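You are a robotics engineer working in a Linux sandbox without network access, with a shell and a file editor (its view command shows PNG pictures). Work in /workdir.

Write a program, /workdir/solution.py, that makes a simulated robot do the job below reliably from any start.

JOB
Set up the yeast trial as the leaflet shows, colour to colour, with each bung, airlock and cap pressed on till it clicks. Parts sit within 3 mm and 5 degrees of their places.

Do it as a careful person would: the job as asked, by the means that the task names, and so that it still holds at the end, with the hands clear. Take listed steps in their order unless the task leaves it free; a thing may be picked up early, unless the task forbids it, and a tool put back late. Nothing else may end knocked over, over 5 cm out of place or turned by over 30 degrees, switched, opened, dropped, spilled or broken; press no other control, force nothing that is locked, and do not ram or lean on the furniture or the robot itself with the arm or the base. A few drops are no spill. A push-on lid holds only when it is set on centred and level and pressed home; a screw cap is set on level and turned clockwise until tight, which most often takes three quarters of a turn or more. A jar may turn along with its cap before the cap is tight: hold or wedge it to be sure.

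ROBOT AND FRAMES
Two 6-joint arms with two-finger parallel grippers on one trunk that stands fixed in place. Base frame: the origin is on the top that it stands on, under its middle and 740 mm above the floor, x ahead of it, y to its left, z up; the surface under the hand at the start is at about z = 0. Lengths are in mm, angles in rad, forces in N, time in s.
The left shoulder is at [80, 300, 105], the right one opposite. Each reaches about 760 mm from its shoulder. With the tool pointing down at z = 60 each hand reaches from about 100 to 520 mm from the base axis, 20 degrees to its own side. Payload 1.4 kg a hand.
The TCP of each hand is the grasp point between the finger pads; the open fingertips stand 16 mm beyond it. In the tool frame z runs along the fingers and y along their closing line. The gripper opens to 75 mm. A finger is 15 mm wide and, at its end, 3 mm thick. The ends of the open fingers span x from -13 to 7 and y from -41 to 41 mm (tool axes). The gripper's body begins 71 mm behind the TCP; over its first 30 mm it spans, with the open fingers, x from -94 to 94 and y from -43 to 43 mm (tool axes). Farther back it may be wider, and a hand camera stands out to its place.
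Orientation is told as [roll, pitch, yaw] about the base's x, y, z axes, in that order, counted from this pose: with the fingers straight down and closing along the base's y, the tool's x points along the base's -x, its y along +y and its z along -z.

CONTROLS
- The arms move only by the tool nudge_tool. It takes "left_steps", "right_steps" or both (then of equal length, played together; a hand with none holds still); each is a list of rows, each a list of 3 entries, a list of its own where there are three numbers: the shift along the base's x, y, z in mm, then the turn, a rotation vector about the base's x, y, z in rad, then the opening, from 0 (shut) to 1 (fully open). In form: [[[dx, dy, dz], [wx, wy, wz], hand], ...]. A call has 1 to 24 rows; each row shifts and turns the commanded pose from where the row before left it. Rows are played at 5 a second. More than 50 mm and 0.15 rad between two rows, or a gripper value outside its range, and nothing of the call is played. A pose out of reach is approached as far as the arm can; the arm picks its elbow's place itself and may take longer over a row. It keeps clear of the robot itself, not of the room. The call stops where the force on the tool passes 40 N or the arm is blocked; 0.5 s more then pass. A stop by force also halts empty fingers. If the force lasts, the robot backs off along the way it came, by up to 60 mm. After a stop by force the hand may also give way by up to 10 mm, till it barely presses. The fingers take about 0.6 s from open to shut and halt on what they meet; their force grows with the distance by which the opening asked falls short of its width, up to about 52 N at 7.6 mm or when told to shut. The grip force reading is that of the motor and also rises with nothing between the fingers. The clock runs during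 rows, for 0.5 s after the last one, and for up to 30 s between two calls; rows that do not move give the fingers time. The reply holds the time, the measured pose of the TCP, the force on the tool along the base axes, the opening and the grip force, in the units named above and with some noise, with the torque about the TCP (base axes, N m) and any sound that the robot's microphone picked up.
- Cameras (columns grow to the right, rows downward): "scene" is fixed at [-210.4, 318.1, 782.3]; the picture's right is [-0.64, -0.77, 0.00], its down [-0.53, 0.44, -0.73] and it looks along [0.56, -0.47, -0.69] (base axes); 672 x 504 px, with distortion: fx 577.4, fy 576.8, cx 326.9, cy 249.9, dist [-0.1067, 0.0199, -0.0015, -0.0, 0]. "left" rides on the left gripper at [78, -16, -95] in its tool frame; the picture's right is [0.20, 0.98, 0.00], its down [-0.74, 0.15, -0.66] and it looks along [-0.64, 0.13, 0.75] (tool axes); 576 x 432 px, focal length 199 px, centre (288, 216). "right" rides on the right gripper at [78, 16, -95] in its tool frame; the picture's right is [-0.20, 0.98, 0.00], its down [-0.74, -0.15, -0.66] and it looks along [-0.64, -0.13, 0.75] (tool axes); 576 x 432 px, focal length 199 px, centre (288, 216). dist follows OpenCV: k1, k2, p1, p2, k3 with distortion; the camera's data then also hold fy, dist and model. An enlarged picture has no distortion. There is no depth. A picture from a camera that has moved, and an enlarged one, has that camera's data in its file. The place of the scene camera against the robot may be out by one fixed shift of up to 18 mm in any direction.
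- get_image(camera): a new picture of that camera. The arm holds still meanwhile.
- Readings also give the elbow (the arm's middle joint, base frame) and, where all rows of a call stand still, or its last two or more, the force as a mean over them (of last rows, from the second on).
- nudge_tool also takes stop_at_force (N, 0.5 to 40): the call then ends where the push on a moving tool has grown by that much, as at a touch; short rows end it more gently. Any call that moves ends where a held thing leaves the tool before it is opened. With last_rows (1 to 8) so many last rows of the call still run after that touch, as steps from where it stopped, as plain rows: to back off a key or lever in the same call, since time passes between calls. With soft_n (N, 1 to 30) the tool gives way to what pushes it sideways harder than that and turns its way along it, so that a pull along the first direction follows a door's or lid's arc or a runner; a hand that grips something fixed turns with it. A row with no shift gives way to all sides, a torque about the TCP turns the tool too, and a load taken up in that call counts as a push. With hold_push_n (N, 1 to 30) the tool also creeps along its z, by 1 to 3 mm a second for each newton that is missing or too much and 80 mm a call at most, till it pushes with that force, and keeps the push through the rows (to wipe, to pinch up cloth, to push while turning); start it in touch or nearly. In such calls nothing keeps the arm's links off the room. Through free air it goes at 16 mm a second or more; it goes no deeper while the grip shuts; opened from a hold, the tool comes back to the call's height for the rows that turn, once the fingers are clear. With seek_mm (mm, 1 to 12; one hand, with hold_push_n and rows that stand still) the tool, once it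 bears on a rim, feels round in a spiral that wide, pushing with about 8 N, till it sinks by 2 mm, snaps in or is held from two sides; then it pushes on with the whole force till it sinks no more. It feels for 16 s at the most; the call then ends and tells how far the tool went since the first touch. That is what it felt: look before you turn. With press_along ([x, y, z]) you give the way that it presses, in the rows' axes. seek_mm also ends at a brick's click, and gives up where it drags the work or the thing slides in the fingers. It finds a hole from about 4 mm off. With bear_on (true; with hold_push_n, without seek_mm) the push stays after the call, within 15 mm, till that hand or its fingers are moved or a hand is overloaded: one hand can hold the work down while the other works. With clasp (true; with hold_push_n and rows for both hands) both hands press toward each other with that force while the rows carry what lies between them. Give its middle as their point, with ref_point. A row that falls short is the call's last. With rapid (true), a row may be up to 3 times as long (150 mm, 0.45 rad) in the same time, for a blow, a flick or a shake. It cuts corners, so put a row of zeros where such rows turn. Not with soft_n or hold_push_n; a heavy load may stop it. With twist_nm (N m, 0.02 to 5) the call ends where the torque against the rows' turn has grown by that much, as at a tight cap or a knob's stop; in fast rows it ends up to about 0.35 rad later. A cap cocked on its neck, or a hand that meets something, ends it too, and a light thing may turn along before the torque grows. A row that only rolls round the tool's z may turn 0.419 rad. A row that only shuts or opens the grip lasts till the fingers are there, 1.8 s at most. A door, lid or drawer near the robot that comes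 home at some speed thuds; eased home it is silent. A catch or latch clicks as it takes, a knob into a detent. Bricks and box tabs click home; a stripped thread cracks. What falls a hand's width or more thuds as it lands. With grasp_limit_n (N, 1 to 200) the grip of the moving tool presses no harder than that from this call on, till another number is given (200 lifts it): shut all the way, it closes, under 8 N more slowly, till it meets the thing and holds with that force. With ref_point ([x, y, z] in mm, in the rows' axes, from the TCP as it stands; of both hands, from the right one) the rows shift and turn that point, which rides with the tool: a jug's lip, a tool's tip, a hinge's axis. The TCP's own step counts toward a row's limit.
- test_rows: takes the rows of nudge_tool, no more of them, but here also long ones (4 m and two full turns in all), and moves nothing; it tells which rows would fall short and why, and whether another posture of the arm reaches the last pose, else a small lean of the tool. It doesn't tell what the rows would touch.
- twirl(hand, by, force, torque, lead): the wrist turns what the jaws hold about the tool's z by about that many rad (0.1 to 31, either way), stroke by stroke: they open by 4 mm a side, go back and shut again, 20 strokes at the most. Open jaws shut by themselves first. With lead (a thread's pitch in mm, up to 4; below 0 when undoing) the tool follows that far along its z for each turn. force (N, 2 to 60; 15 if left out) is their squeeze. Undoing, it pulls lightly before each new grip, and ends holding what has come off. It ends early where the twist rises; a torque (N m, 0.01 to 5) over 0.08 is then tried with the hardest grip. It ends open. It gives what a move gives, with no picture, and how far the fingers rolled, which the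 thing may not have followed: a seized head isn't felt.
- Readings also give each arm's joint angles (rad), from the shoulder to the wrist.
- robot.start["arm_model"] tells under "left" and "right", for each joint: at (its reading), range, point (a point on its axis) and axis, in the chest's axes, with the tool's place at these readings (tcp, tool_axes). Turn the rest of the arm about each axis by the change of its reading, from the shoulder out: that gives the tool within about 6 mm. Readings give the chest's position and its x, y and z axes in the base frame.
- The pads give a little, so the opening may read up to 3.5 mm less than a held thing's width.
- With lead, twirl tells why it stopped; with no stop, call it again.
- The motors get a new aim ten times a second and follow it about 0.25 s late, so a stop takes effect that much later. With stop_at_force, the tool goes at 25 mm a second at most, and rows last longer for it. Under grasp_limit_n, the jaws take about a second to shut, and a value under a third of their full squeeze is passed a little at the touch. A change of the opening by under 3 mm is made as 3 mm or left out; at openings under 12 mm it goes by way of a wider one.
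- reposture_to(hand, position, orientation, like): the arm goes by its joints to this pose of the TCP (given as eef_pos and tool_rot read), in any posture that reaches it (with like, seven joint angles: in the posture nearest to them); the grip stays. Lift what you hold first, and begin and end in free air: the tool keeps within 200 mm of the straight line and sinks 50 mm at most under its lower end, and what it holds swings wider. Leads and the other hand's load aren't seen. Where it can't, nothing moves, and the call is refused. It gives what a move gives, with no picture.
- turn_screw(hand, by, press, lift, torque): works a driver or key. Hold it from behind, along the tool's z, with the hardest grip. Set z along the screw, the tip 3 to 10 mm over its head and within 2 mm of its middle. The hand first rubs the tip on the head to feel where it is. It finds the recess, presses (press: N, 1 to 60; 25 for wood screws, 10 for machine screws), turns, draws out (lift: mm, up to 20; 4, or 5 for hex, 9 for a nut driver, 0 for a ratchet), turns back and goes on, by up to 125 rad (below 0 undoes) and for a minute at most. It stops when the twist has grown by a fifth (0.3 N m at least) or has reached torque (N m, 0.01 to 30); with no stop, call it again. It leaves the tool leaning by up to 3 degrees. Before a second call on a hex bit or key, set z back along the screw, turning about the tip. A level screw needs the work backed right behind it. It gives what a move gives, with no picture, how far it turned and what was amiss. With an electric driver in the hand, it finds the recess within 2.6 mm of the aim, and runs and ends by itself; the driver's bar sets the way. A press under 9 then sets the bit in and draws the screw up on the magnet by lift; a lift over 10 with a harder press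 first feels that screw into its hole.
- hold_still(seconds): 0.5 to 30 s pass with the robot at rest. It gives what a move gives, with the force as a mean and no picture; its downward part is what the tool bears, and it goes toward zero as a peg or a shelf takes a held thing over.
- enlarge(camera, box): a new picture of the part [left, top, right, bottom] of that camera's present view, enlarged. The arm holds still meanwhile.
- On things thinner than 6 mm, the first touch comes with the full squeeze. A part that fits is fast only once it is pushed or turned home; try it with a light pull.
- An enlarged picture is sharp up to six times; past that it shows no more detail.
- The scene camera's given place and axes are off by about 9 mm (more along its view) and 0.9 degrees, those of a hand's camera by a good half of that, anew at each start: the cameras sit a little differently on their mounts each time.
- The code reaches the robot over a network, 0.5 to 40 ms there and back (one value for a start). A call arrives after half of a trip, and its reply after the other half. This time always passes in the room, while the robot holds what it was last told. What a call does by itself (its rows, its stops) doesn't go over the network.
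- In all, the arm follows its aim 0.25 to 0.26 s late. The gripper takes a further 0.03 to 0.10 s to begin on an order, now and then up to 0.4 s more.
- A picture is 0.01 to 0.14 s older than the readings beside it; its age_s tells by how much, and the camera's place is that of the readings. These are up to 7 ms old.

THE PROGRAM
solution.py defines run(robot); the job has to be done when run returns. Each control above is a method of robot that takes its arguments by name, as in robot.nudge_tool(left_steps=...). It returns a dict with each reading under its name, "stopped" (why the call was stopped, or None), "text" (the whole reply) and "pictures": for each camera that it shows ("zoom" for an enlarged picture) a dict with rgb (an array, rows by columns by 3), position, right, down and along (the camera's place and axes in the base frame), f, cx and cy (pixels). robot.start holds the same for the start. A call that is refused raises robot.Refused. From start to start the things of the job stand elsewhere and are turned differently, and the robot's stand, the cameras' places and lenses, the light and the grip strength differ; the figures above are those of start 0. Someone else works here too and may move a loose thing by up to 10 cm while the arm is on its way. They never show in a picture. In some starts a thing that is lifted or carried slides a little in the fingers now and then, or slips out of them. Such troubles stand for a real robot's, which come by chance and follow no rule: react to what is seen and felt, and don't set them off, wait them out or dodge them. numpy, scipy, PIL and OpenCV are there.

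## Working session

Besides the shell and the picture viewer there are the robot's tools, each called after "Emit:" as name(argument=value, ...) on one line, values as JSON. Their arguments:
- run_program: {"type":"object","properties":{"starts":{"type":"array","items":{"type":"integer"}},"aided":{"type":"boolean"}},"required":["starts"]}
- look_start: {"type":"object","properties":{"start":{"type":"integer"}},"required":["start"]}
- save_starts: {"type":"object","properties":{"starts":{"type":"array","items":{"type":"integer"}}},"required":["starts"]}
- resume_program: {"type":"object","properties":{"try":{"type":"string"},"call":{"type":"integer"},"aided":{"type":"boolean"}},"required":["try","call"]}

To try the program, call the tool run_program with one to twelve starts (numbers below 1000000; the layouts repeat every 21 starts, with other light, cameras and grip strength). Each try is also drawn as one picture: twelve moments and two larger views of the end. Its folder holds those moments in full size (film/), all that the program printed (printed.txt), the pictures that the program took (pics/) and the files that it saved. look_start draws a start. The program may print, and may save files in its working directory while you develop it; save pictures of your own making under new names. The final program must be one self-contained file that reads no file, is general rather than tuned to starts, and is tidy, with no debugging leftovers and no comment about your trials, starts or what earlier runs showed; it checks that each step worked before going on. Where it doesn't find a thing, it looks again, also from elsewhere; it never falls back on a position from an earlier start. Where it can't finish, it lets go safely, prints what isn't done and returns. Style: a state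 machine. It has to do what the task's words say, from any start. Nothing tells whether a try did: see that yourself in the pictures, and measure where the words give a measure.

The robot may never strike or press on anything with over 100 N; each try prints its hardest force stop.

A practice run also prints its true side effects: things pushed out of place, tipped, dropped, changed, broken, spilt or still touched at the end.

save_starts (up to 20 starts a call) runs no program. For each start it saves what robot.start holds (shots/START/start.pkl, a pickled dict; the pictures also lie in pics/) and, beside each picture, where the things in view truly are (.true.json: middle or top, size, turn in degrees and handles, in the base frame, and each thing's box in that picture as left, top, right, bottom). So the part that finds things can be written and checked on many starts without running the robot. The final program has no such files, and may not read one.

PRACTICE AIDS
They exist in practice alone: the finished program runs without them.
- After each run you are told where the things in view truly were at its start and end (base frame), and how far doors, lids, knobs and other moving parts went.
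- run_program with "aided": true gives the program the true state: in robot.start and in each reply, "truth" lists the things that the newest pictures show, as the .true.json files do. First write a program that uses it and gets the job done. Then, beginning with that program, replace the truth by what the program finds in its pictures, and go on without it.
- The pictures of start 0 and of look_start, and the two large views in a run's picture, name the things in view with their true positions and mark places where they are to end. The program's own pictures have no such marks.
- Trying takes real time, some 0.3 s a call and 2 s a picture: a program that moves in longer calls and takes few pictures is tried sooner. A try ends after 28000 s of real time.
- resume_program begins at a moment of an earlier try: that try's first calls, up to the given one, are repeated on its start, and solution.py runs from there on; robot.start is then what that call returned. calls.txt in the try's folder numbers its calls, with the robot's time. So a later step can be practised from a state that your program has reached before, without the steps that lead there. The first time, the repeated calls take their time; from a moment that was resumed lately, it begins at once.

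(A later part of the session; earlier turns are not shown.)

```bash
cd /workdir; cat m/c_things.py m/d_view.py m/da_wire.py
```

```text
# ---------------------------------------------------------------- the things

COLOURS = ('red', 'yellow', 'blue')
KINDS = ('bottle', 'bung', 'airlock', 'cap')


def rings(*profile):
    """Points on circles (radius, height) about z."""
    around = np.linspace(0, 2 * np.pi, 48, endpoint=False)
    return np.vstack([np.c_[r * np.cos(around), r * np.sin(around), np.full(48, z)]
                      for r, z in profile])


def block(long, wide, high):
    return np.array(list(itertools.product((-long / 2, long / 2), (-wide / 2, wide / 2), (0, high))))


@dataclass
class Shape:
    """A kind of thing, in its own frame: z is up when it is in its place, from its lowest point."""
    solids: list            # (bottom, top, half length, half width, radius)
    coloured: list          # convex pieces that show its colour
    middle: float           # the height of the middle of these
    profile: tuple = ()     # lines of (radius, height) along which a round part shows edges
    within: tuple = ()      # more such lines, which show through its clear wall
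    beneath: tuple = ()     # more such lines, which show from below
    shown: tuple = ()       # the least shares of these edges, and of its colour, that show it
    width: float = 0.0      # between the pads
    grips: tuple = ()       # (height on the axis, x and z of that point in the tool's frame)
    far_grips: tuple = ()   # (a width, and grips of that width) for a part that is hard to reach
    squeeze: float = 0.0    # the force to hold it with
    soft: bool = False      # whether the fingers sink into it
    plain: bool = False     # whether it is opaque and all of one colour
    sinks: float = 0.0      # how far it goes into or over its seat
    catch: float = 0.0      # how far short of that it may rest before it is pressed
    force: float = 0.0      # the hardest push with which it is pressed
    clench: float = 0.0     # the force to hold it with meanwhile
    twist: float = 0.0      # how far it is twisted in its seat if it does not snap

    @property
    def height(self):
        return max(solid[1] for solid in self.solids)


def drums(*stack):
    return [(bottom, top, 0, 0, radius) for bottom, top, radius in stack]


SHAPES = {
    'bottle': Shape(
        drums((0, 96, 28), (96, 102, 25.5), (102, 107, 21), (107, 128, 17.4)),
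        [rings((28.2, 42), (28.2, 78.4))], 60,
        ([(28.2, 42), (28.2, 78.2)], [(17.4, 107), (17.4, 128), (14, 128)]),
        ([(27.9, 82.1)], [(13.3, 107)], [(13.3, 127.1)]),
        shown=(0.4, 0), width=35, grips=((119, -1, 7),), far_grips=[(35, (119, -1, 11))],
        squeeze=50, sinks=32),
    'bung': Shape(
        drums((0, 14, 13), (14, 28, 19)),
        [rings((19, 14), (19, 28)), rings((11.5, 0), (13, 14))], 21,
        ([(11.2, 0)], [(19, 14), (19, 28), (6.7, 28), (4.8, 26.4)]),
        shown=(0.48, 0.6), width=38, grips=((22, 0, 10), (19, 0, 12)),
        far_grips=[(38, (21, 0, 12), (21, -3, 17))],
        squeeze=9, soft=True, plain=True, sinks=14, catch=6, force=30, clench=45, twist=70 * DEG),
    'airlock': Shape(
        drums((0, 23, 4.6), (23, 29, 12.5), (29, 88, 17)),
        [rings((10, 23), (17, 29), (17, 88))], 56,
        ([(3.4, 0), (4.6, 2.7), (4.6, 23), (12, 23), (17, 29), (17, 88), (15.4, 88)],),
        ([(10.5, 35), (10.4, 71.6)],),
        shown=(0.3, 0.22), width=34, grips=((58, -1, 6), (76, -1, 8), (38, -1, 8)),
        far_grips=[(34, (52, -1, 12), (36, -1, 13), (82, -1, 13)), (9, (13, -1, 13), (7, -1, 13))],
        squeeze=40, sinks=24, catch=3, force=28, clench=45),
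    'cap': Shape(
        drums((0, 16, 20.4)),
        [rings((20.4, 0), (20.4, 14.8), (19.2, 16))], 8,
        ([(20.4, 0), (20.4, 14.8), (19.2, 16)],), beneath=([(17.35, 1.25)], [(18.6, 0)]),
        shown=(0.56, 0.7), width=41, grips=((10, 1, 12), (6, 1, 12)),
        far_grips=[(41, (11, 1, 12), (11, -3, 16.5), (12, -7, 20))],
        squeeze=8, plain=True, sinks=11, catch=3, force=20, clench=17),
    'rack': Shape([(0, 40, 145, 45, 0), (0, 6, 170, 14, 0)], [block(290, 90, 40)], 20),
    'stand': Shape([(0, 28, 85, 25, 0)], [block(170, 50, 28)], 14),
    'leaflet': Shape([(-170, 0, 153, 225, 0)], [], 0),
}
LEAFLET_LEAN = 30 * DEG
WELLS, WELL_FLOOR = (-95.0, 0.0, 95.0), 8.0


@dataclass(eq=False)
class Thing:
    kind: str
    colour: str
    pose: np.ndarray
    home: bool = False

    def __str__(self):
        return f'{self.colour} {self.kind}'

    @property
    def shape(self):
        return SHAPES[self.kind]

    @property
    def middle(self):
        return self.pose[:3, 3] + self.shape.middle * self.pose[:3, 2]

    def at(self, pose):
        return Thing(self.kind, self.colour, pose)

    def flipped(self):
        """The thing turned end for end, which leaves the outline of its colour much the same."""
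        return self.at(self.pose @ shift(0, 0, 2 * self.shape.middle) @ turn(1, np.pi))

    def solids(self, padding=0.0):
        return [solid(self.pose @ shift(0, 0, (bottom + top) / 2),
                      (x, y, (top - bottom) / 2), radius, padding)
                for bottom, top, x, y, radius in self.shape.solids]

    def balls(self):
        """Balls (x, y, z, r) along the skin of a round part, in its own frame."""
        return np.vstack([np.c_[rings((radius - 3, z))[::4], np.full(12, 3.0)]
                          for bottom, top, _, _, radius in self.shape.solids
                          for z in np.linspace(bottom + 3, top - 3, int(top - bottom + 22) // 16)])


def solid(pose, half, radius=0.0, padding=0.0):
    """A box with rounded upright edges, as one row of numbers; a drum is such a box too."""
    return np.r_[pose[:3, 3], pose[:3, :3].ravel(), half, radius, padding]


def gaps(centres, radii, solids):
    """For each set of balls, the narrowest gap to the solids; wide gaps are only bounded."""
    solids = np.array(solids)
    points, radii = centres.reshape(-1, 3), np.broadcast_to(radii, centres.shape[:-1]).ravel()
    sizes = length(solids[:, 12:15] + solids[:, 15:16] * (0.71, 0.71, 0)) + solids[:, 16]
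    table = cdist(points, solids[:, :3]) - sizes - radii[:, None]
    i, k = np.nonzero(table < 30)
    near = solids[k]
    local = np.einsum('ni,nij->nj', points[i] - near[:, :3], near[:, 3:12].reshape(-1, 3, 3))
    x, y, z = (np.abs(local) - near[:, 12:15]).T
    across = (np.hypot(np.maximum(x, 0), np.maximum(y, 0)) + np.minimum(np.maximum(x, y), 0)
              - near[:, 15])
    table[i, k] = (np.hypot(np.maximum(across, 0), np.maximum(z, 0))
                   + np.minimum(np.maximum(across, z), 0) - near[:, 16] - radii[i])
    return table.reshape(len(centres), -1).min(1)


def rod(start, end, radius, padding):
    start, end = np.array(start, float), np.array(end, float)
    return solid(shift((start + end) / 2) @ upended(unit(end - start)),
                 (0, 0, length(end - start) / 2), radius, padding)


TRUNK = [rod((-5, 0, 0), (-5, 0, 110), 55, 8), rod((-10, 0, 90), (-170, 0, 550), 30, 15),
         rod((-125, 0, 560), (-125, 0, 800), 110, 15),
         *(rod((60, y, 0), (60, y, 130), 48, 4) for y in (300, -300)),
         *(solid(shift(60, y, 0), (42, 102, 10), 0, 6) for y in (300, -300))]


# ---------------------------------------------------------------- pictures

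# hue from, hue to (degrees) and least saturation, once the table is made grey
TINTS = {'red': (-15, 10.5, 0.36), 'yellow': (40, 62, 0.38), 'blue': (205, 240, 0.3),
         'cork': (10.5, 31, 0.25), 'wood': (27, 44, 0.22)}
WIDE = dict(f=199.1, cx=288.0, cy=216.0, rgb=np.zeros((432, 576, 3), np.uint8))


def sample(image, pixels):
    """Values of an image at places whose pixel centres lie at half numbers."""
    grid = (pixels - 0.5).astype(np.float32)
    return cv2.remap(image, grid[..., 0], grid[..., 1], cv2.INTER_LINEAR,
                     borderMode=cv2.BORDER_REPLICATE).astype(float)


class View:
    """A picture of a hand's camera, with the posture in which it was taken."""

    def __init__(self, arm, picture, other=None):
        self.arm, self.rgb = arm, picture['rgb']
        self.focal, self.centre = picture['f'], np.array([picture['cx'], picture['cy']])
        self.size = np.array(self.rgb.shape[1::-1])
        self.reading, self.opening = arm.reading, arm.width
        self.reported = camera_pose(picture) if 'along' in picture else arm.reading @ arm.mount
        self.other = (other, other.angles, other.width) if other else None
        self.slack, self.backlash = np.zeros(6), BACKLASH * arm.heading
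        self.features, self.matches = None, {}
        self.place()

    def place(self):
        """Works out where the camera was, by the arm's present calibration."""
        self.angles = self.arm.motor_angles(self.reported @ inverse(self.arm.mount)) - self.backlash
        self.pose = self.arm.camera(self.angles + self.slack)
        self.eye, self.cache = self.pose[:3, 3], {}

    def project(self, points):
        local = (points - self.eye) @ self.pose[:3, :3]
        depth = np.maximum(local[..., 2], 1.0)
        return local[..., :2] / depth[..., None] * self.focal + self.centre, depth

    def rays(self, pixels):
        flat = (pixels - self.centre) / self.focal
        return unit(np.c_[flat, np.ones(len(flat))] @ self.pose[:3, :3].T)

    def hidden(self):
        """The pixels that the robot's own arms cover."""
        if 'hidden' not in self.cache:
            mask = np.zeros(self.rgb.shape[:2], np.uint8)
            for arm, angles, opening in filter(None, [(self.arm, self.angles, self.opening),
                                                      self.other]):
                centres, radii = arm.balls(angles, opening)
                pixels, depth = self.project(centres)
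                stretch = length(centres - self.eye) / depth
                for k in np.nonzero((depth > radii + 8) & (stretch < 2.5))[0]:
                    size = (radii[k] + 2) * self.focal / depth[k] * np.sqrt(stretch[k])
                    cv2.circle(mask, pixels[k].astype(int).tolist(), int(size), 1, -1)
            self.cache['hidden'] = cv2.morphologyEx(mask, cv2.MORPH_CLOSE, np.ones((9, 9)))
        return self.cache['hidden']

    def shows(self, points, border=3, past_hand=True):
        pixels, depth = self.project(points)
        seen = (depth > 20) & (pixels > border).all(-1) & (pixels < self.size - border).all(-1)
        if past_hand:
            x, y = np.clip(pixels, 0, self.size - 1).astype(int).T
            seen &= self.hidden()[y, x].T == 0
        return seen

    def tinted(self, tint):
        """The pixels of one of the TINTS."""
        if tint not in self.cache:
            balanced = cv2.GaussianBlur(self.rgb, (0, 0), 0.7) / self.arm.white
            hue, saturation, value = cv2.split(
                cv2.cvtColor(balanced.astype(np.float32), cv2.COLOR_RGB2HSV))
            hue[hue > 300] -= 360
            strong = value * saturation > 12
            for name, (low, high, least) in TINTS.items():
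                self.cache[name] = np.packbits((hue >= low) & (hue < high) & (saturation > least)
                                               & strong, axis=1)
        return np.unpackbits(self.cache[tint], axis=1)


def table_white(views):
    """The colour that a camera gives to the table, the largest bright thing in its pictures."""
    pixels = np.vstack([view.rgb[::4, ::4].reshape(-1, 3) for view in views]).astype(float)
    pixels = pixels[pixels.max(1) < 245]
    bright = pixels[pixels.min(1) > np.percentile(pixels.min(1), 80)]
    return np.median(bright / bright.mean(1, keepdims=True), 0)


def outline(thing, pose, view):
    """Points round the coloured part of a thing as a view sees it, and the way out at each."""
    polygons = []
    for piece in thing.shape.coloured:
        points = apply(pose, piece)
        if thing.kind == 'bottle':
            facing = ((apply(inverse(pose), view.eye) - piece[:48]) * piece[:48])[:, :2].sum(1) > 0
            arc = np.roll(np.arange(48), -np.argmin(facing))
            order = np.r_[arc[facing[arc]], 48 + arc[facing[arc]][::-1]]
        else:
            order = cv2.convexHull(view.project(points)[0].astype(np.float32), returnPoints=False)
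        polygons.append(points[order.ravel()])
    flats = [view.project(polygon)[0] for polygon in polygons]
    points, normals = np.zeros((0, 3)), np.zeros((0, 2))
    for polygon, flat in zip(polygons, flats):
        if len(flat) < 3:
            continue
        sides = np.roll(flat, -1, 0) - flat
        run = np.r_[0, np.cumsum(length(sides))]
        along = np.linspace(0, run[-1], int(np.clip(run[-1] / 2, 12, 160)), endpoint=False)
        side = np.searchsorted(run, along, 'right') - 1
        share = ((along - run[side]) / length(sides)[side])[:, None]
        spots = polygon[side] * (1 - share) + np.roll(polygon, -1, 0)[side] * share
        sense = np.sign(cv2.contourArea(flat.astype(np.float32), oriented=True))
        outside = np.ones(len(spots), bool)
        for rival in (each.astype(np.float32) for each in flats if each is not flat):
            outside &= [cv2.pointPolygonTest(rival, pixel, True) < -0.5
                        for pixel in view.project(spots)[0].tolist()]
        points = np.vstack([points, spots[outside]])
        normals = np.vstack([normals, sense * unit(sides[side, ::-1] * (1, -1))[outside]])
    return points, normals


def find_edges(view, tint, pixels, normals, reach):
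    """How far along each normal the tint ends, in pixels; NaN where it does not."""
    step = max(0.5, reach / 12)
    offsets = step * np.arange(-int(reach / step) - 5, int(reach / step) + 6)
    probes = pixels[:, None] + offsets[:, None] * normals[:, None]
    inside, rgb = sample(view.tinted(tint) * np.uint8(255), probes) / 255, sample(view.rgb, probes)
    contrast = np.pad(length(rgb[:, 2:] - rgb[:, :-2]), ((0, 0), (1, 1)))
    ends = ((inside[:, :-10] + inside[:, 2:-8]) * (2 - inside[:, 8:-2] - inside[:, 10:])) / 4
    worth = (ends > 0.45) * ends * contrast[:, 5:-5] * (1 - 0.4 * np.abs(offsets[5:-5]) / reach)
    near = worth.argmax(1)[:, None] + np.arange(2, 9)
    weights = np.take_along_axis(contrast, near, 1) ** 2 + 1e-6
    return np.where(worth.max(1) > 3, (offsets[near] * weights).sum(1) / weights.sum(1), np.nan)


def fit(thing, views, spread, reaches=(6, 3, 1.5, 1), pose=None):
    """Moves a thing's outline onto the edges in the views.

    spread is how far its middle may be off along, and about, the base's axes; reaches are how far
    edges are sought in each round. Gives the pose and the share of the outline that was found.
    """
    start = (thing.pose if pose is None else pose) @ shift(0, 0, thing.shape.middle)
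    middle, stiffness = start, np.diag(np.maximum(spread, 1e-5) ** -2.0)
    for reach in reaches:
        pose = middle @ shift(0, 0, -thing.shape.middle)
        normal, pull = stiffness, -stiffness @ difference(start, middle)
        found = sought = 0.0
        for view in views:
            points, normals = outline(thing, pose, view)
            seen = view.shows(points)
            if seen.sum() < 8:
                continue
            pixels, depth = view.project(points[seen])
            normals, scale = normals[seen], view.focal / depth.mean()
            offsets = find_edges(view, thing.colour, pixels, normals, max(1.5, reach * scale))
            share = seen.mean() / seen.sum()
            found += share * (np.abs(offsets) < max(0.8, 0.7 * scale)).sum()
            sought += share * seen.sum()
            inward = -(normals * (pixels - view.centre)).sum(1) / view.focal
            by_shift = np.c_[normals, inward] @ view.pose[:3, :3].T * (view.focal / depth)[:, None]
            slopes = np.c_[by_shift, np.cross(points[seen] - middle[:3, 3], by_shift)]
            weights = np.nan_to_num(1 / (1 + (offsets / max(0.5, reach * scale / 3)) ** 2) ** 2)
            weights *= 30 * share / max(0.3, 0.1 * scale) ** 2
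            normal = normal + slopes.T @ (slopes * weights[:, None])
            pull = pull + slopes.T @ (np.nan_to_num(offsets) * weights)
        middle = moved(middle, np.linalg.solve(normal, pull))
        middle = respun(middle, start) if thing.kind in KINDS else middle
    return middle @ shift(0, 0, -thing.shape.middle), found / max(sought, 0.5)



# ---------------------------------------------------------------- close measurement

def rims_and_limbs(lines, eye):
    """Points on the edges that an eye sees of lines turned about z, and points just beyond them."""
    spots = []
    for line in lines:
        for r, z in line:
            spots += [((r, angle, z), (r, angle + 0.01, z))
                      for angle in np.linspace(0, 2 * np.pi, int(2 * r) + 20, endpoint=False)]
        for (r, z), (next_r, next_z) in itertools.pairwise(line):
            slope = (next_r - r) / (next_z - z + 1e-9)
            grazing = (r + slope * (eye[2] - z)) / length(eye[:2])
            for side in (1, -1) if abs(grazing) < 1 else ():
                angle = np.arctan2(eye[1], eye[0]) + side * np.arccos(grazing)
                spots += [[(r + slope * up, angle, z + up) for up in (rise, rise + 0.1)]
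                          for rise in np.arange(0.7, next_z - z, 1.4)]
    r, angle, z = np.reshape(spots, (-1, 2, 3)).T
    return np.stack([r * np.cos(angle), r * np.sin(angle), z], -1)


def unblocked(points, eye, solids):
    """Which of the points an eye sees past the solids."""
    if not solids:
        return np.ones(len(points), bool)
    steps = np.minimum(np.arange(3, 150, 3), length(eye - points)[:, None])
    return gaps(points[:, None] + unit(eye - points)[:, None] * steps[..., None], 0, solids) > -0.3


def wireframe(thing, pose, view, blockers=()):
    """The points of a round part's edges that a view shows, the normal in the picture at each,
    and what share they are of the edges that face the view.
    """
    eye, held, shape = apply(inverse(pose), view.eye)[0], view.arm.held, thing.shape
    skin = rims_and_limbs(shape.profile + shape.beneath * bool(eye[2] < 0), eye)
    within = rims_and_limbs(shape.within, eye)
    points, beyond = apply(pose, np.concatenate([skin, within], 1))
    facing = unblocked(points, view.eye, thing.at(pose).solids())
    facing[skin.shape[1]:] = eye[2] > 0
    seen = (facing & view.shows(points, past_hand=thing is not held)
            & unblocked(points, view.eye, blockers))
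    if thing is held and shape.soft:
        seen &= np.abs((points - thing.at(pose).middle) @ view.arm.tool()[:3, 1]) < view.opening / 2 - 1
    along = unit(view.project(beyond)[0] - view.project(points)[0])
    return points[seen], along[seen, ::-1] * (1, -1), seen.sum() / facing.sum()


def coloured_share(thing, pose, view, blockers=()):
    """How much of what a view shows of a part's coloured side does have its colour."""
    piece = thing.shape.coloured[0]
    middle = piece.mean(0)
    points = apply(pose, middle + (piece - middle) * (0.9, 0.9, 0.5))
    seen = (view.shows(points) & unblocked(points, view.eye, blockers)
            & ((points - apply(pose, middle)) @ (view.eye - points[0]) > 0))
    if seen.sum() < 8:
        return 1.0
    return sample(view.tinted(thing.colour), view.project(points[seen])[0][None]).mean()


def edge_strengths(view, points, normals, reach, colour=None):
    """Offsets (mm) along the normals, and from 0 to 1 how clear an edge there is at each."""
    pixels, depth = view.project(points)
    scale = (view.focal / depth)[:, None, None]
    offsets = np.arange(-reach, reach, 0.6 / scale.mean())
    probes = pixels[:, None] + scale * offsets[:, None] * normals[:, None]
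    along = scale * normals[:, None, ::-1] * (1, -1)
    image = cv2.GaussianBlur(np.sqrt(view.rgb + np.float32(10)), (0, 0), 0.7)
    rgb = np.mean([sample(image, probes + step * along) for step in np.linspace(-0.7, 0.7, 5)], 0)
    contrast = length(gaussian_filter1d(rgb, 1.0, axis=1, order=1))
    sharp = np.maximum(contrast - grey_opening(contrast, (1, 13)), 0)
    sharp *= contrast == maximum_filter1d(contrast, 3)
    strengths = sharp**2 / (sharp**2 + (1.5 * np.median(contrast) + 0.02) ** 2)
    if colour:
        strengths *= np.where(maximum_filter1d(sample(view.tinted(colour), probes), 7), 1, 0.25)
    return offsets, strengths


def align(thing, view, spread, axes=np.eye(3), blockers=()):
    """Moves a round part's wireframe onto the edges in a close view.

    spread is how far its middle may be off along, and about, the axes.
    Gives the pose and the share of the wireframe that was found.
    """
    start, to_foot = thing.pose @ shift(0, 0, thing.shape.middle), shift(0, 0, -thing.shape.middle)
    basis, random = np.kron(np.eye(2), axes) * spread, np.random.default_rng(0)

    def refine(best, reach, count, scatter, blurs):
        """The best step from a number of beginnings round the last one, and its score."""
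        middle = moved(start, basis @ best)
        points, normals, _ = wireframe(thing, middle @ to_foot, view, blockers)
        if len(points) < 30:
            return best, 0.0
        pixels, depth = view.project(points)
        weights = 1 / (cdist(pixels, pixels) < 0.9 * view.focal / depth).sum(1)
        weights /= weights.sum()
        inward = -(normals * (pixels - view.centre)).sum(1) / view.focal
        by_shift = np.c_[normals, inward] @ view.pose[:3, :3].T
        slopes = np.c_[by_shift, np.cross(points - middle[:3, 3], by_shift)] @ basis
        offsets, strengths = edge_strengths(view, points, normals, reach, thing.shape.plain and thing.colour)
        rows, step = np.arange(len(points)), offsets[1] - offsets[0]
        trials = best + scatter * random.normal(size=(count, 6)) * (np.arange(count) > 0)[:, None]
        for blur in np.hypot(blurs, step):
            bell = np.exp(-0.5 * ((offsets - offsets[:, None]) / blur) ** 2)
            mass = strengths @ bell + 1e-9
            nearest, worth = (strengths * offsets) @ bell / mass, np.minimum(mass, 1) * weights[:, None]
            for _ in range(4):
                columns = np.rint(((trials - best) @ slopes.T + reach) / step).astype(int)
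                columns = np.clip(columns, 0, len(offsets) - 1)
                weighted = worth[rows, columns][:, None] * slopes.T * (150 / blur**2)
                pull = weighted @ (nearest[rows, columns] + slopes @ best)[..., None]
                trials = np.linalg.solve(weighted @ slopes + np.eye(6), pull)[..., 0]
        scores = worth[rows, columns].sum(1)
        winner = np.argmax(150 * scores - 0.5 * length(trials) ** 2)
        return trials[winner], scores[winner]

    far = np.zeros(6)
    for search in ((13, 300, 1.0), (13, 300, 1.0), (4, 60, 0.3)):
        far = refine(far, *search, (1.2, 0.6, 0.3, 0.2))[0]
    beginnings = (far, refine(np.zeros(6), 4, 40, 0.15, (0.5, 0.3, 0.2))[0])
    best, score = max((refine(each, 3, 1, 0.0, (0.3, 0.2)) for each in beginnings),
                      key=lambda result: 150 * result[1] - length(result[0]) ** 2)
    return respun(moved(start, basis @ best), start) @ to_foot, score
```

```bash
cd /workdir; cat m/e_calib.py m/f_find.py
```

```text
# ---------------------------------------------------------------- calibration

SLACK_SPREAD = np.array([0.05, 0.06, 0.06, 0.08, 0.12, 0.12]) * DEG


def find_features(view):
    """Features, found in a conformal copy of the picture so that its rim is not stretched."""
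    def flatten(pixels):
        bent = (pixels - (330, 270)) / (3 * view.focal)
        return 2 * bent / (1 - (bent * bent).sum(-1, keepdims=True))

    source = flatten(np.indices((540, 660))[::-1].transpose(1, 2, 0)) * view.focal + view.centre
    grey = sample(np.sqrt(cv2.cvtColor(view.rgb, cv2.COLOR_RGB2GRAY) * np.float32(255)), source)
    hidden = cv2.dilate(view.hidden(), np.ones((21, 21)))
    free = (sample(hidden, source) == 0) & (np.abs(source - view.centre) < view.centre - 4).all(-1)
    sift = cv2.SIFT_create(2000, contrastThreshold=0.012, enable_precise_upscale=True)
    spots, looks = sift.detectAndCompute(grey.astype(np.uint8), free.astype(np.uint8))
    if looks is None:
        return np.zeros((0, 2)), np.zeros((0, 128), np.float32)
    places = flatten(np.array([spot.pt for spot in spots]))
    return places, np.sqrt(looks / looks.sum(1, keepdims=True))


def match(first, second):
    """Pairs of indices of the features that two views have in common."""
    (places_a, looks_a), (places_b, looks_b) = first.features, second.features
    none = np.zeros((0, 2), int)
    if min(len(looks_a), len(looks_b)) < 20 or first.pose[:3, 2] @ second.pose[:3, 2] < 0.1:
        return none
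    alike = looks_a @ looks_b.T
    a, b = np.arange(len(alike)), alike.argmax(1)
    best, mutual = alike[a, b], alike.argmax(0)[b] == a
    alike[a, b] = 0
    pairs = np.c_[a, b][mutual & (1 - best < 0.58 * (1 - alike.max(1)))]
    rays_a, rays_b = (view.rays(places[pairs[:, k]] * view.focal + view.centre)
                      for k, (view, places) in enumerate([(first, places_a), (second, places_b)]))
    between = second.eye - first.eye
    pairs = pairs[np.abs(np.cross(rays_a, rays_b) @ between) < 0.15 * length(between) + 15]
    if len(pairs) < 16:
        return none
    _, good = cv2.findEssentialMat(places_a[pairs[:, 0]], places_b[pairs[:, 1]], np.eye(3),
                                   cv2.RANSAC, 0.999, 0.7 / first.focal)
    return none if good is None or good.sum() < 16 else pairs[good[:, 0] > 0]


def find_tracks(views):
    """Sightings of features seen three times or more: which view, which feature, and where."""
    for view in views:
        view.features = view.features or find_features(view)
    counts = [len(view.features[0]) for view in views]
    starts, links = np.cumsum([0] + counts), []
    for (i, first), (j, second) in itertools.combinations(enumerate(views), 2):
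        if second not in first.matches:
            first.matches[second] = match(first, second)
        links.append(first.matches[second] + (starts[i], starts[j]))
    links = np.vstack(links)
    graph = sparse.coo_matrix((np.ones(len(links)), links.T), (starts[-1], starts[-1]))
    _, track = connected_components(graph, directed=False)
    seen_in = np.repeat(np.arange(len(views)), counts)
    sightings = np.bincount(track)
    distinct = np.bincount(np.unique(np.c_[track, seen_in], axis=0)[:, 0])
    keep = ((distinct >= 3) & (sightings == distinct))[track]
    places = np.vstack([view.features[0] for view in views])
    return seen_in[keep], np.unique(track[keep], return_inverse=True)[1], places[keep]


def summed(index, values):
    total = np.zeros((index.max() + 1,) + values.shape[1:])
    np.add.at(total, index, values)
    return total


def triangulate(track, eyes, rays):
    """The point nearest to the rays of each track; a far one where they do not meet ahead."""
    across = np.eye(3) - rays[:, :, None] * rays[:, None]
    points = np.linalg.solve(summed(track, across) + 1e-6 * np.eye(3),
                             summed(track, across @ eyes[..., None]))[..., 0]
    behind = ((points[track] - eyes) * rays).sum(1) < 60
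    points[track[behind]] = (eyes + 1500 * rays)[behind]
    return points


def camera_poses(arms, views, unknowns):
    """Camera poses for the arms' flaws and the views' slack, and how they change with these."""
    count = len(FLAW_USUAL)
    slack = unknowns[2 * count:].reshape(-1, 6)
    poses, slopes = np.zeros((len(views), 4, 4)), np.zeros((len(views), 6, len(unknowns)))
    for n, arm in enumerate(arms):
        own = np.array([k for k, view in enumerate(views) if view.arm is arm])
        angles = np.array([views[k].angles for k in own]) + slack[own]
        flaws = unknowns[n * count:(n + 1) * count]
        poses[own] = arm.camera(angles, flaws)
        for k, step in enumerate(np.eye(count) * 1e-5):
            slopes[own, :, n * count + k] = difference(poses[own], arm.camera(angles, flaws + step))
        for k, step in enumerate(np.eye(6) * 1e-5):
            slopes[own, :, 2 * count + 6 * own + k] = difference(poses[own],
                                                                 arm.camera(angles + step, flaws))
    return poses, slopes.reshape(-1, len(unknowns)) / 1e-5


def calibrate(arms, views):
    """Fits the arms' flaws to what the views share (bundle adjustment); gives the sure points."""
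    seen_in, track, places = find_tracks(views)
    usual = np.r_[FLAW_USUAL, FLAW_USUAL, np.zeros(6 * len(views))]
    stiffness = np.r_[FLAW_SPREAD, FLAW_SPREAD, np.tile(SLACK_SPREAD, len(views))] ** -2.0
    unknowns = np.concatenate([arm.flaws for arm in arms] + [view.slack for view in views])
    focal, points = views[0].focal, None

    def spread_out(blocks, index):
        return sparse.bsr_matrix((blocks, index, np.arange(len(index) + 1))).tocsr()

    for step in range(24):
        poses, slopes = camera_poses(arms, views, unknowns)
        axes, eyes = poses[seen_in, :3, :3], poses[seen_in, :3, 3]
        if step in (0, 6, 12):
            rays = (axes @ np.c_[places, np.ones(len(places))][..., None])[..., 0]
            points = triangulate(track, eyes, unit(rays))
        sight = points[track] - eyes
        local = (sight[:, None] @ axes)[:, 0]
        depth = np.maximum(local[:, 2:], 20)
        flat = local[:, :2] / depth
        miss = length(flat - places) * focal
        weight = (local[:, 2] > 20) / np.hypot(1, miss / max(0.5, 12 * 0.75**step)) / 0.4 * focal
        by_point = ((axes[:, :, :2] - axes[:, :, 2:] * flat[:, None]).transpose(0, 2, 1)
                    * (weight[:, None] / depth)[..., None])
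        by_camera = np.concatenate([-by_point, np.cross(by_point, sight[:, None])], 2)
        error = ((flat - places) * weight[:, None]).ravel()
        curvature = summed(track, by_point.transpose(0, 2, 1) @ by_point)
        damping = 1e-7 + 1e-5 * np.trace(curvature, axis1=1, axis2=2)
        doubt = np.linalg.inv(curvature + damping[:, None, None] * np.eye(3))
        on_points, on_cameras = spread_out(by_point, track), spread_out(by_camera, seen_in)
        freed, coupling = spread_out(doubt, np.arange(len(doubt))), on_cameras.T @ on_points
        used = slopes[:on_cameras.shape[1]]
        reduced = (on_cameras.T @ on_cameras - coupling @ freed @ coupling.T).toarray()
        pull = on_cameras.T @ error - coupling @ (freed @ (on_points.T @ error))
        change = -np.linalg.solve(used.T @ reduced @ used + np.diag(stiffness),
                                  used.T @ pull + stiffness * (unknowns - usual))
        points -= (freed @ (on_points.T @ error + coupling.T @ (used @ change))).reshape(-1, 3)
        unknowns += change
    arms[0].flaws, arms[1].flaws, slack = np.split(unknowns, [len(FLAW_USUAL), 2 * len(FLAW_USUAL)])
    for view, own in zip(views, slack.reshape(-1, 6)):
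        view.slack = own
        view.place()
    log('BA', len(views), len(points), np.median(miss).round(2), (miss < 1).mean().round(2), np.bincount(seen_in[miss < 1]).tolist())  # DEV
    sure = (np.bincount(track, miss < 1) >= 3) & (np.trace(doubt, axis1=1, axis2=2) < 16)
    return points[sure]


# ---------------------------------------------------------------- finding things

ON_TABLE = np.array([30, 30, 2, 0, 0, 0.5])
ANYHOW = np.array([30, 30, 30, 0.5, 0.5, 0.5])
SEARCH = (16, 12, 8, 5, 3, 1.5, 1)
REACH = 800.0


def table_grid(step):
    x, y = np.meshgrid(np.arange(-80, 860, step), np.arange(-800, 600, step))
    return np.stack([x, y, 0 * x], -1).astype(float)


def in_reach(points):
    return np.hypot(points[..., 0] - 60, np.abs(points[..., 1]) - 300) < REACH


def find_leaflet(points):
    """The leaflet, as the leaning plane that holds the most features."""
    points = points[in_reach(points) & (points[:, 2] > 15) & (points[:, 2] < CEILING)]
    best = (0, None, None)
    for yaw in np.arange(-120, 120, 0.5) * DEG:
        face = turn(2, yaw) @ turn(1, LEAFLET_LEAN - np.pi / 2)
        local = points @ face[:3, :3]
        alike = np.abs(local[:, 2] - local[:, 2:]) < 3
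        if alike.size and alike.sum(1).max() > best[0]:
            best = (alike.sum(1).max(), face, local[alike[alike.sum(1).argmax()]])
    count, face, local = best
    if count < 15:
        return None
    local = local[np.abs(local[:, 1] - np.median(local[:, 1])) < 420]
    low, high = np.sort(local[:, 1])[[1, -2]]
    depth = np.median(local[:, 2])
    centre = ((CEILING / 2 - 9 - face[2, 2] * depth) / face[2, 0], (low + high) / 2, depth)
    log('leaflet', count, round(high - low))  # DEV
    return Thing('leaflet', 'white', face @ shift(centre))


def best_views(thing, views, count):
    """The views in which most of a thing's colour shows where the thing is thought to be."""
    worth = np.zeros(len(views))
    for k, view in enumerate(views):
        if view.shows(thing.middle[None], past_hand=False)[0]:
            points, normals = outline(thing, thing.pose, view)
            pixels, depth = view.project(points)
            if len(points):
                inside = pixels - normals * 5 * view.focal / depth.mean()
                coloured = view.shows(points) * sample(view.tinted(thing.colour), inside[None])[0]
                worth[k] = coloured.mean() ** 2 * cv2.contourArea(pixels.astype(np.float32)) ** 0.4
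    return [views[k] for k in np.argsort(-worth)[:count] if worth[k] > 0.08 * worth.max()]


def find_block(kind, tint, views, taken=()):
    """The rack or the stand, as the place where the views agree that its top face lies."""
    _, high, long, wide, _ = SHAPES[kind].solids[0]
    grid = table_grid(5) + high * UP
    votes, voters = np.zeros((2,) + grid.shape[:2])
    for view in views:
        seen = view.shows(grid.reshape(-1, 3)).reshape(votes.shape) & in_reach(grid)
        votes += seen * sample(view.tinted(tint), view.project(grid)[0])
        voters += seen
    agreed = (votes / (voters + 0.5)) ** 2
    for thing in taken:
        local = np.abs(apply(inverse(thing.pose), grid))
        agreed[(local[..., :2] < np.add(thing.shape.solids[0][2:4], 8)).all(-1)] = 0
    best, around = (0.0, None), np.indices((81, 81))[::-1].transpose(1, 2, 0) * 5.0 - 200
    for yaw in np.arange(0, 180, 3) * DEG:
        beyond = (np.abs(around @ turn(2, yaw)[:2, :2]) - (long, wide)).max(-1)
        score = cv2.filter2D(agreed, -1, ((beyond < 0) * 2.0 - (beyond < 15)) / (beyond < 0).sum())
        if score.max() > best[0]:
            best = (score.max(), shift(*grid.reshape(-1, 3)[score.argmax(), :2], 0) @ turn(2, yaw))
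    if best[0] < 0.12:
        return None
    thing = Thing(kind, tint, best[1])
    thing.pose, score = fit(thing, best_views(thing, views, 10), ON_TABLE, SEARCH[2:])
    log(kind, round(best[0], 2), round(score, 2))  # DEV
    return thing


def label_points(rack, side):
    """Points of the three labels, if they are on this long side of the rack."""
    face = side * rack.shape.solids[0][3]
    return apply(rack.pose, np.array([[(place + x, face, 21) for x in (-14, -7, 0, 7, 14)]
                                      for place in WELLS]))


def find_wells(rack, views, things):
    """The pose of a bottle in each well, in the rack's frame, by the colour of the well's label."""
    solids = TRUNK + [each for thing in things if thing is not rack for each in thing.solids()]
    readings = []
    for side in (-1, 1):
        votes = np.zeros((3, 3))
        for (k, label), view in itertools.product(enumerate(label_points(rack, side)), views):
            if side * unit(view.eye - label[2]) @ rack.pose[:3, 1] > 0.2:
                sight = np.linspace(label, view.eye, 40, axis=1)
                seen = view.shows(label) & (gaps(sight, 0, solids) > 3)
                pixels = view.project(label)[0][None]
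                votes[k] += [(seen * sample(view.tinted(colour), pixels)).mean() for colour in COLOURS]
        log('labels', side, votes.round(1).tolist())  # DEV
        readings += [(votes[range(3), order].sum(), order) for order in itertools.permutations(range(3))]
    *_, (rival, _), (best, order) = sorted(readings)
    if best < 1.3 * rival + 1.5:
        return None
    return {COLOURS[colour]: shift(place, 0, WELL_FLOOR) for place, colour in zip(WELLS, order)}


def coloured_spots(views, colour):
    """Places where blobs of a colour, of about the size of a part, meet in several views."""
    blobs = []
    for k, view in enumerate(views):
        mask = cv2.morphologyEx(view.tinted(colour), cv2.MORPH_CLOSE, np.ones((3, 3)))
        _, _, stats, centres = cv2.connectedComponentsWithStats(mask)
        for area, ray in zip(stats[1:, 4], view.rays(centres[1:] + 0.5)):
            if area > 20 and ray[2] < 0.1:
                span = np.sqrt(area * (ray @ view.pose[:3, 2]) ** 3) / view.focal
                blobs.append((k, span, *view.eye, *ray))
    if len(blobs) < 2:
        return []
    source, spans, eyes, rays = np.split(np.array(blobs), [1, 2, 5], axis=1)
    pairs = np.argwhere((source < source.T) & (rays @ rays.T < np.cos(6 * DEG)))
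    if not len(pairs):
        return []
    points = triangulate(np.arange(pairs.size) // 2, eyes[pairs.ravel()], rays[pairs.ravel()])
    points = points[in_reach(points) & (points[:, 2] > -12) & (points[:, 2] < 240)]
    depth = points @ rays.T - (eyes * rays).sum(1)
    miss = np.sqrt(np.maximum(cdist(points, eyes) ** 2 - depth**2, 0))
    size = depth * spans.T
    support = np.maximum(1 - (miss / 14) ** 2, 0) * (size > 19) * (size < 62)
    spots = []
    while len(points) and len(spots) < 14 and support.sum(1).max() > 1.2:
        best = support.sum(1).argmax()
        spots.append(points[best])
        support[:, support[best] > 0] = 0
        support[length(points - points[best]) < 28] = 0
    return spots


def resting_height(shape, pose):
    """How high the lowest point of a round part lies."""
    return min(pose[2, 3] + z * pose[2, 2] - solid[4] * np.sin(lean(pose))
               for solid in shape.solids for z in solid[:2])


def guesses(kind, spot, usual):
    """Poses in which a part may be at a spot, each with how far it may be off."""
    shape = SHAPES[kind]
    leans = (90 * (kind == 'airlock'),) if usual else (0, 45, 90, 135, 180)
    for angle in leans:
        for yaw in range(0, 360, 30) if angle % 180 else (0,):
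            pose = shift(spot) @ turn(2, yaw * DEG) @ turn(1, angle * DEG) @ shift(0, 0, -shape.middle)
            height = resting_height(shape, pose)
            if usual and abs(height) < 12 + 0.3 * shape.height:
                yield shift(0, 0, -height) @ pose, ON_TABLE
            elif not usual and height > -18:
                yield pose, ANYHOW


def stem_contrast(pose, views):
    """How much the place of an airlock's white stem stands out from what is beside it."""
    total = 0.0
    for view in views:
        stem = apply(pose, np.linspace((0, 0, 4), (0, 0, 17), 6))
        aside = 8 * unit(np.cross(pose[:3, 2], view.eye - stem[0]))
        probes = np.array([stem + aside * k for k in (-1, -0.25, 0.25, 1)])
        if view.shows(probes.reshape(-1, 3)).all():
            grey = sample(view.rgb, view.project(probes)[0]).min(-1).mean(1)
            total += np.clip((grey[1:3].max() - grey[[0, 3]].mean()) / (grey.mean() + 10), -0.1, 0.25)
    return total / max(len(views), 1)


def liquid_contrast(pose, views):
    """How much darker a bottle is below its label than above it."""
    probes = apply(pose, np.linspace((0, 0, 12), (0, 0, 108), 17))
    greys = [sample(view.rgb, view.project(probes)[0][None]).mean(-1)[0]
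             for view in views if view.shows(probes).all()]
    return sum(0.1 * (grey[-4:].mean() - grey[:4].mean()) / (grey.mean() + 10)
               for grey in greys) / max(len(views), 1)


def identify(kind, colour, spot, views, usual):
    """The best fit of a kind of part at a spot: its score and the part."""
    tried, near = [], None
    for pose, spread in guesses(kind, spot, usual):
        part = Thing(kind, colour, pose)
        near = best_views(part, views, 4) if near is None else near
        part.pose, score = fit(part, near, spread, SEARCH[:5])
        tried.append((score, len(tried), part, spread))
    fits = [(0.0, None)]
    for _, _, rough, spread in sorted(tried, reverse=True)[:2]:
        near = best_views(rough, views, 5)
        for part in (rough, rough.flipped()) if lean(rough.pose) > 45 * DEG else (rough,):
            part.pose, score = fit(part, near, spread)
            if end_contrast := {'airlock': stem_contrast, 'bottle': liquid_contrast}.get(kind):
                score += end_contrast(part.pose, near)
            height = resting_height(part.shape, part.pose)
            score -= 0.03 * max(0, -height - 3, usual * height - 3)
            fits.append((score * (len(near) > 1), part))
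    return max(fits, key=lambda each: each[0])


def find_parts(views, colour, kinds, known, usual):
    """The likeliest parts of a colour, one of each kind at most, apart from the known things.

    usual tells whether to seek them as they usually stand on the table, or in any pose.
    Gives pairs of how sure a part is, and the part.
    """
    def worth(choice):
        crowded = any(gaps(a.middle[None, None], 0, b.solids())[0] < 8
                      for (_, a), (_, b) in itertools.permutations(filter(None, choice), 2))
        return -1 if crowded else sum(sureness for sureness, _ in filter(None, choice))

    solids = TRUNK + [each for thing in known for each in thing.solids()
                      if thing.colour == colour or thing.kind not in KINDS]
    spots = [spot for spot in coloured_spots(views, colour) if gaps(spot[None, None], 0, solids)[0] > 6]
    least, options = 0.45 if usual else 0.55, []
    for kind in kinds:
        fits = [identify(kind, colour, spot, views, usual) for spot in spots]
        options.append([None] + [(score - least, part) for score, part in fits if score > least])
    log(colour, usual, [(part.kind, *part.middle.round().tolist(), round(float(score + least), 2)) for each in options for score, part in each[1:]])  # DEV
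    return list(filter(None, max(itertools.product(*options), key=worth)))
```

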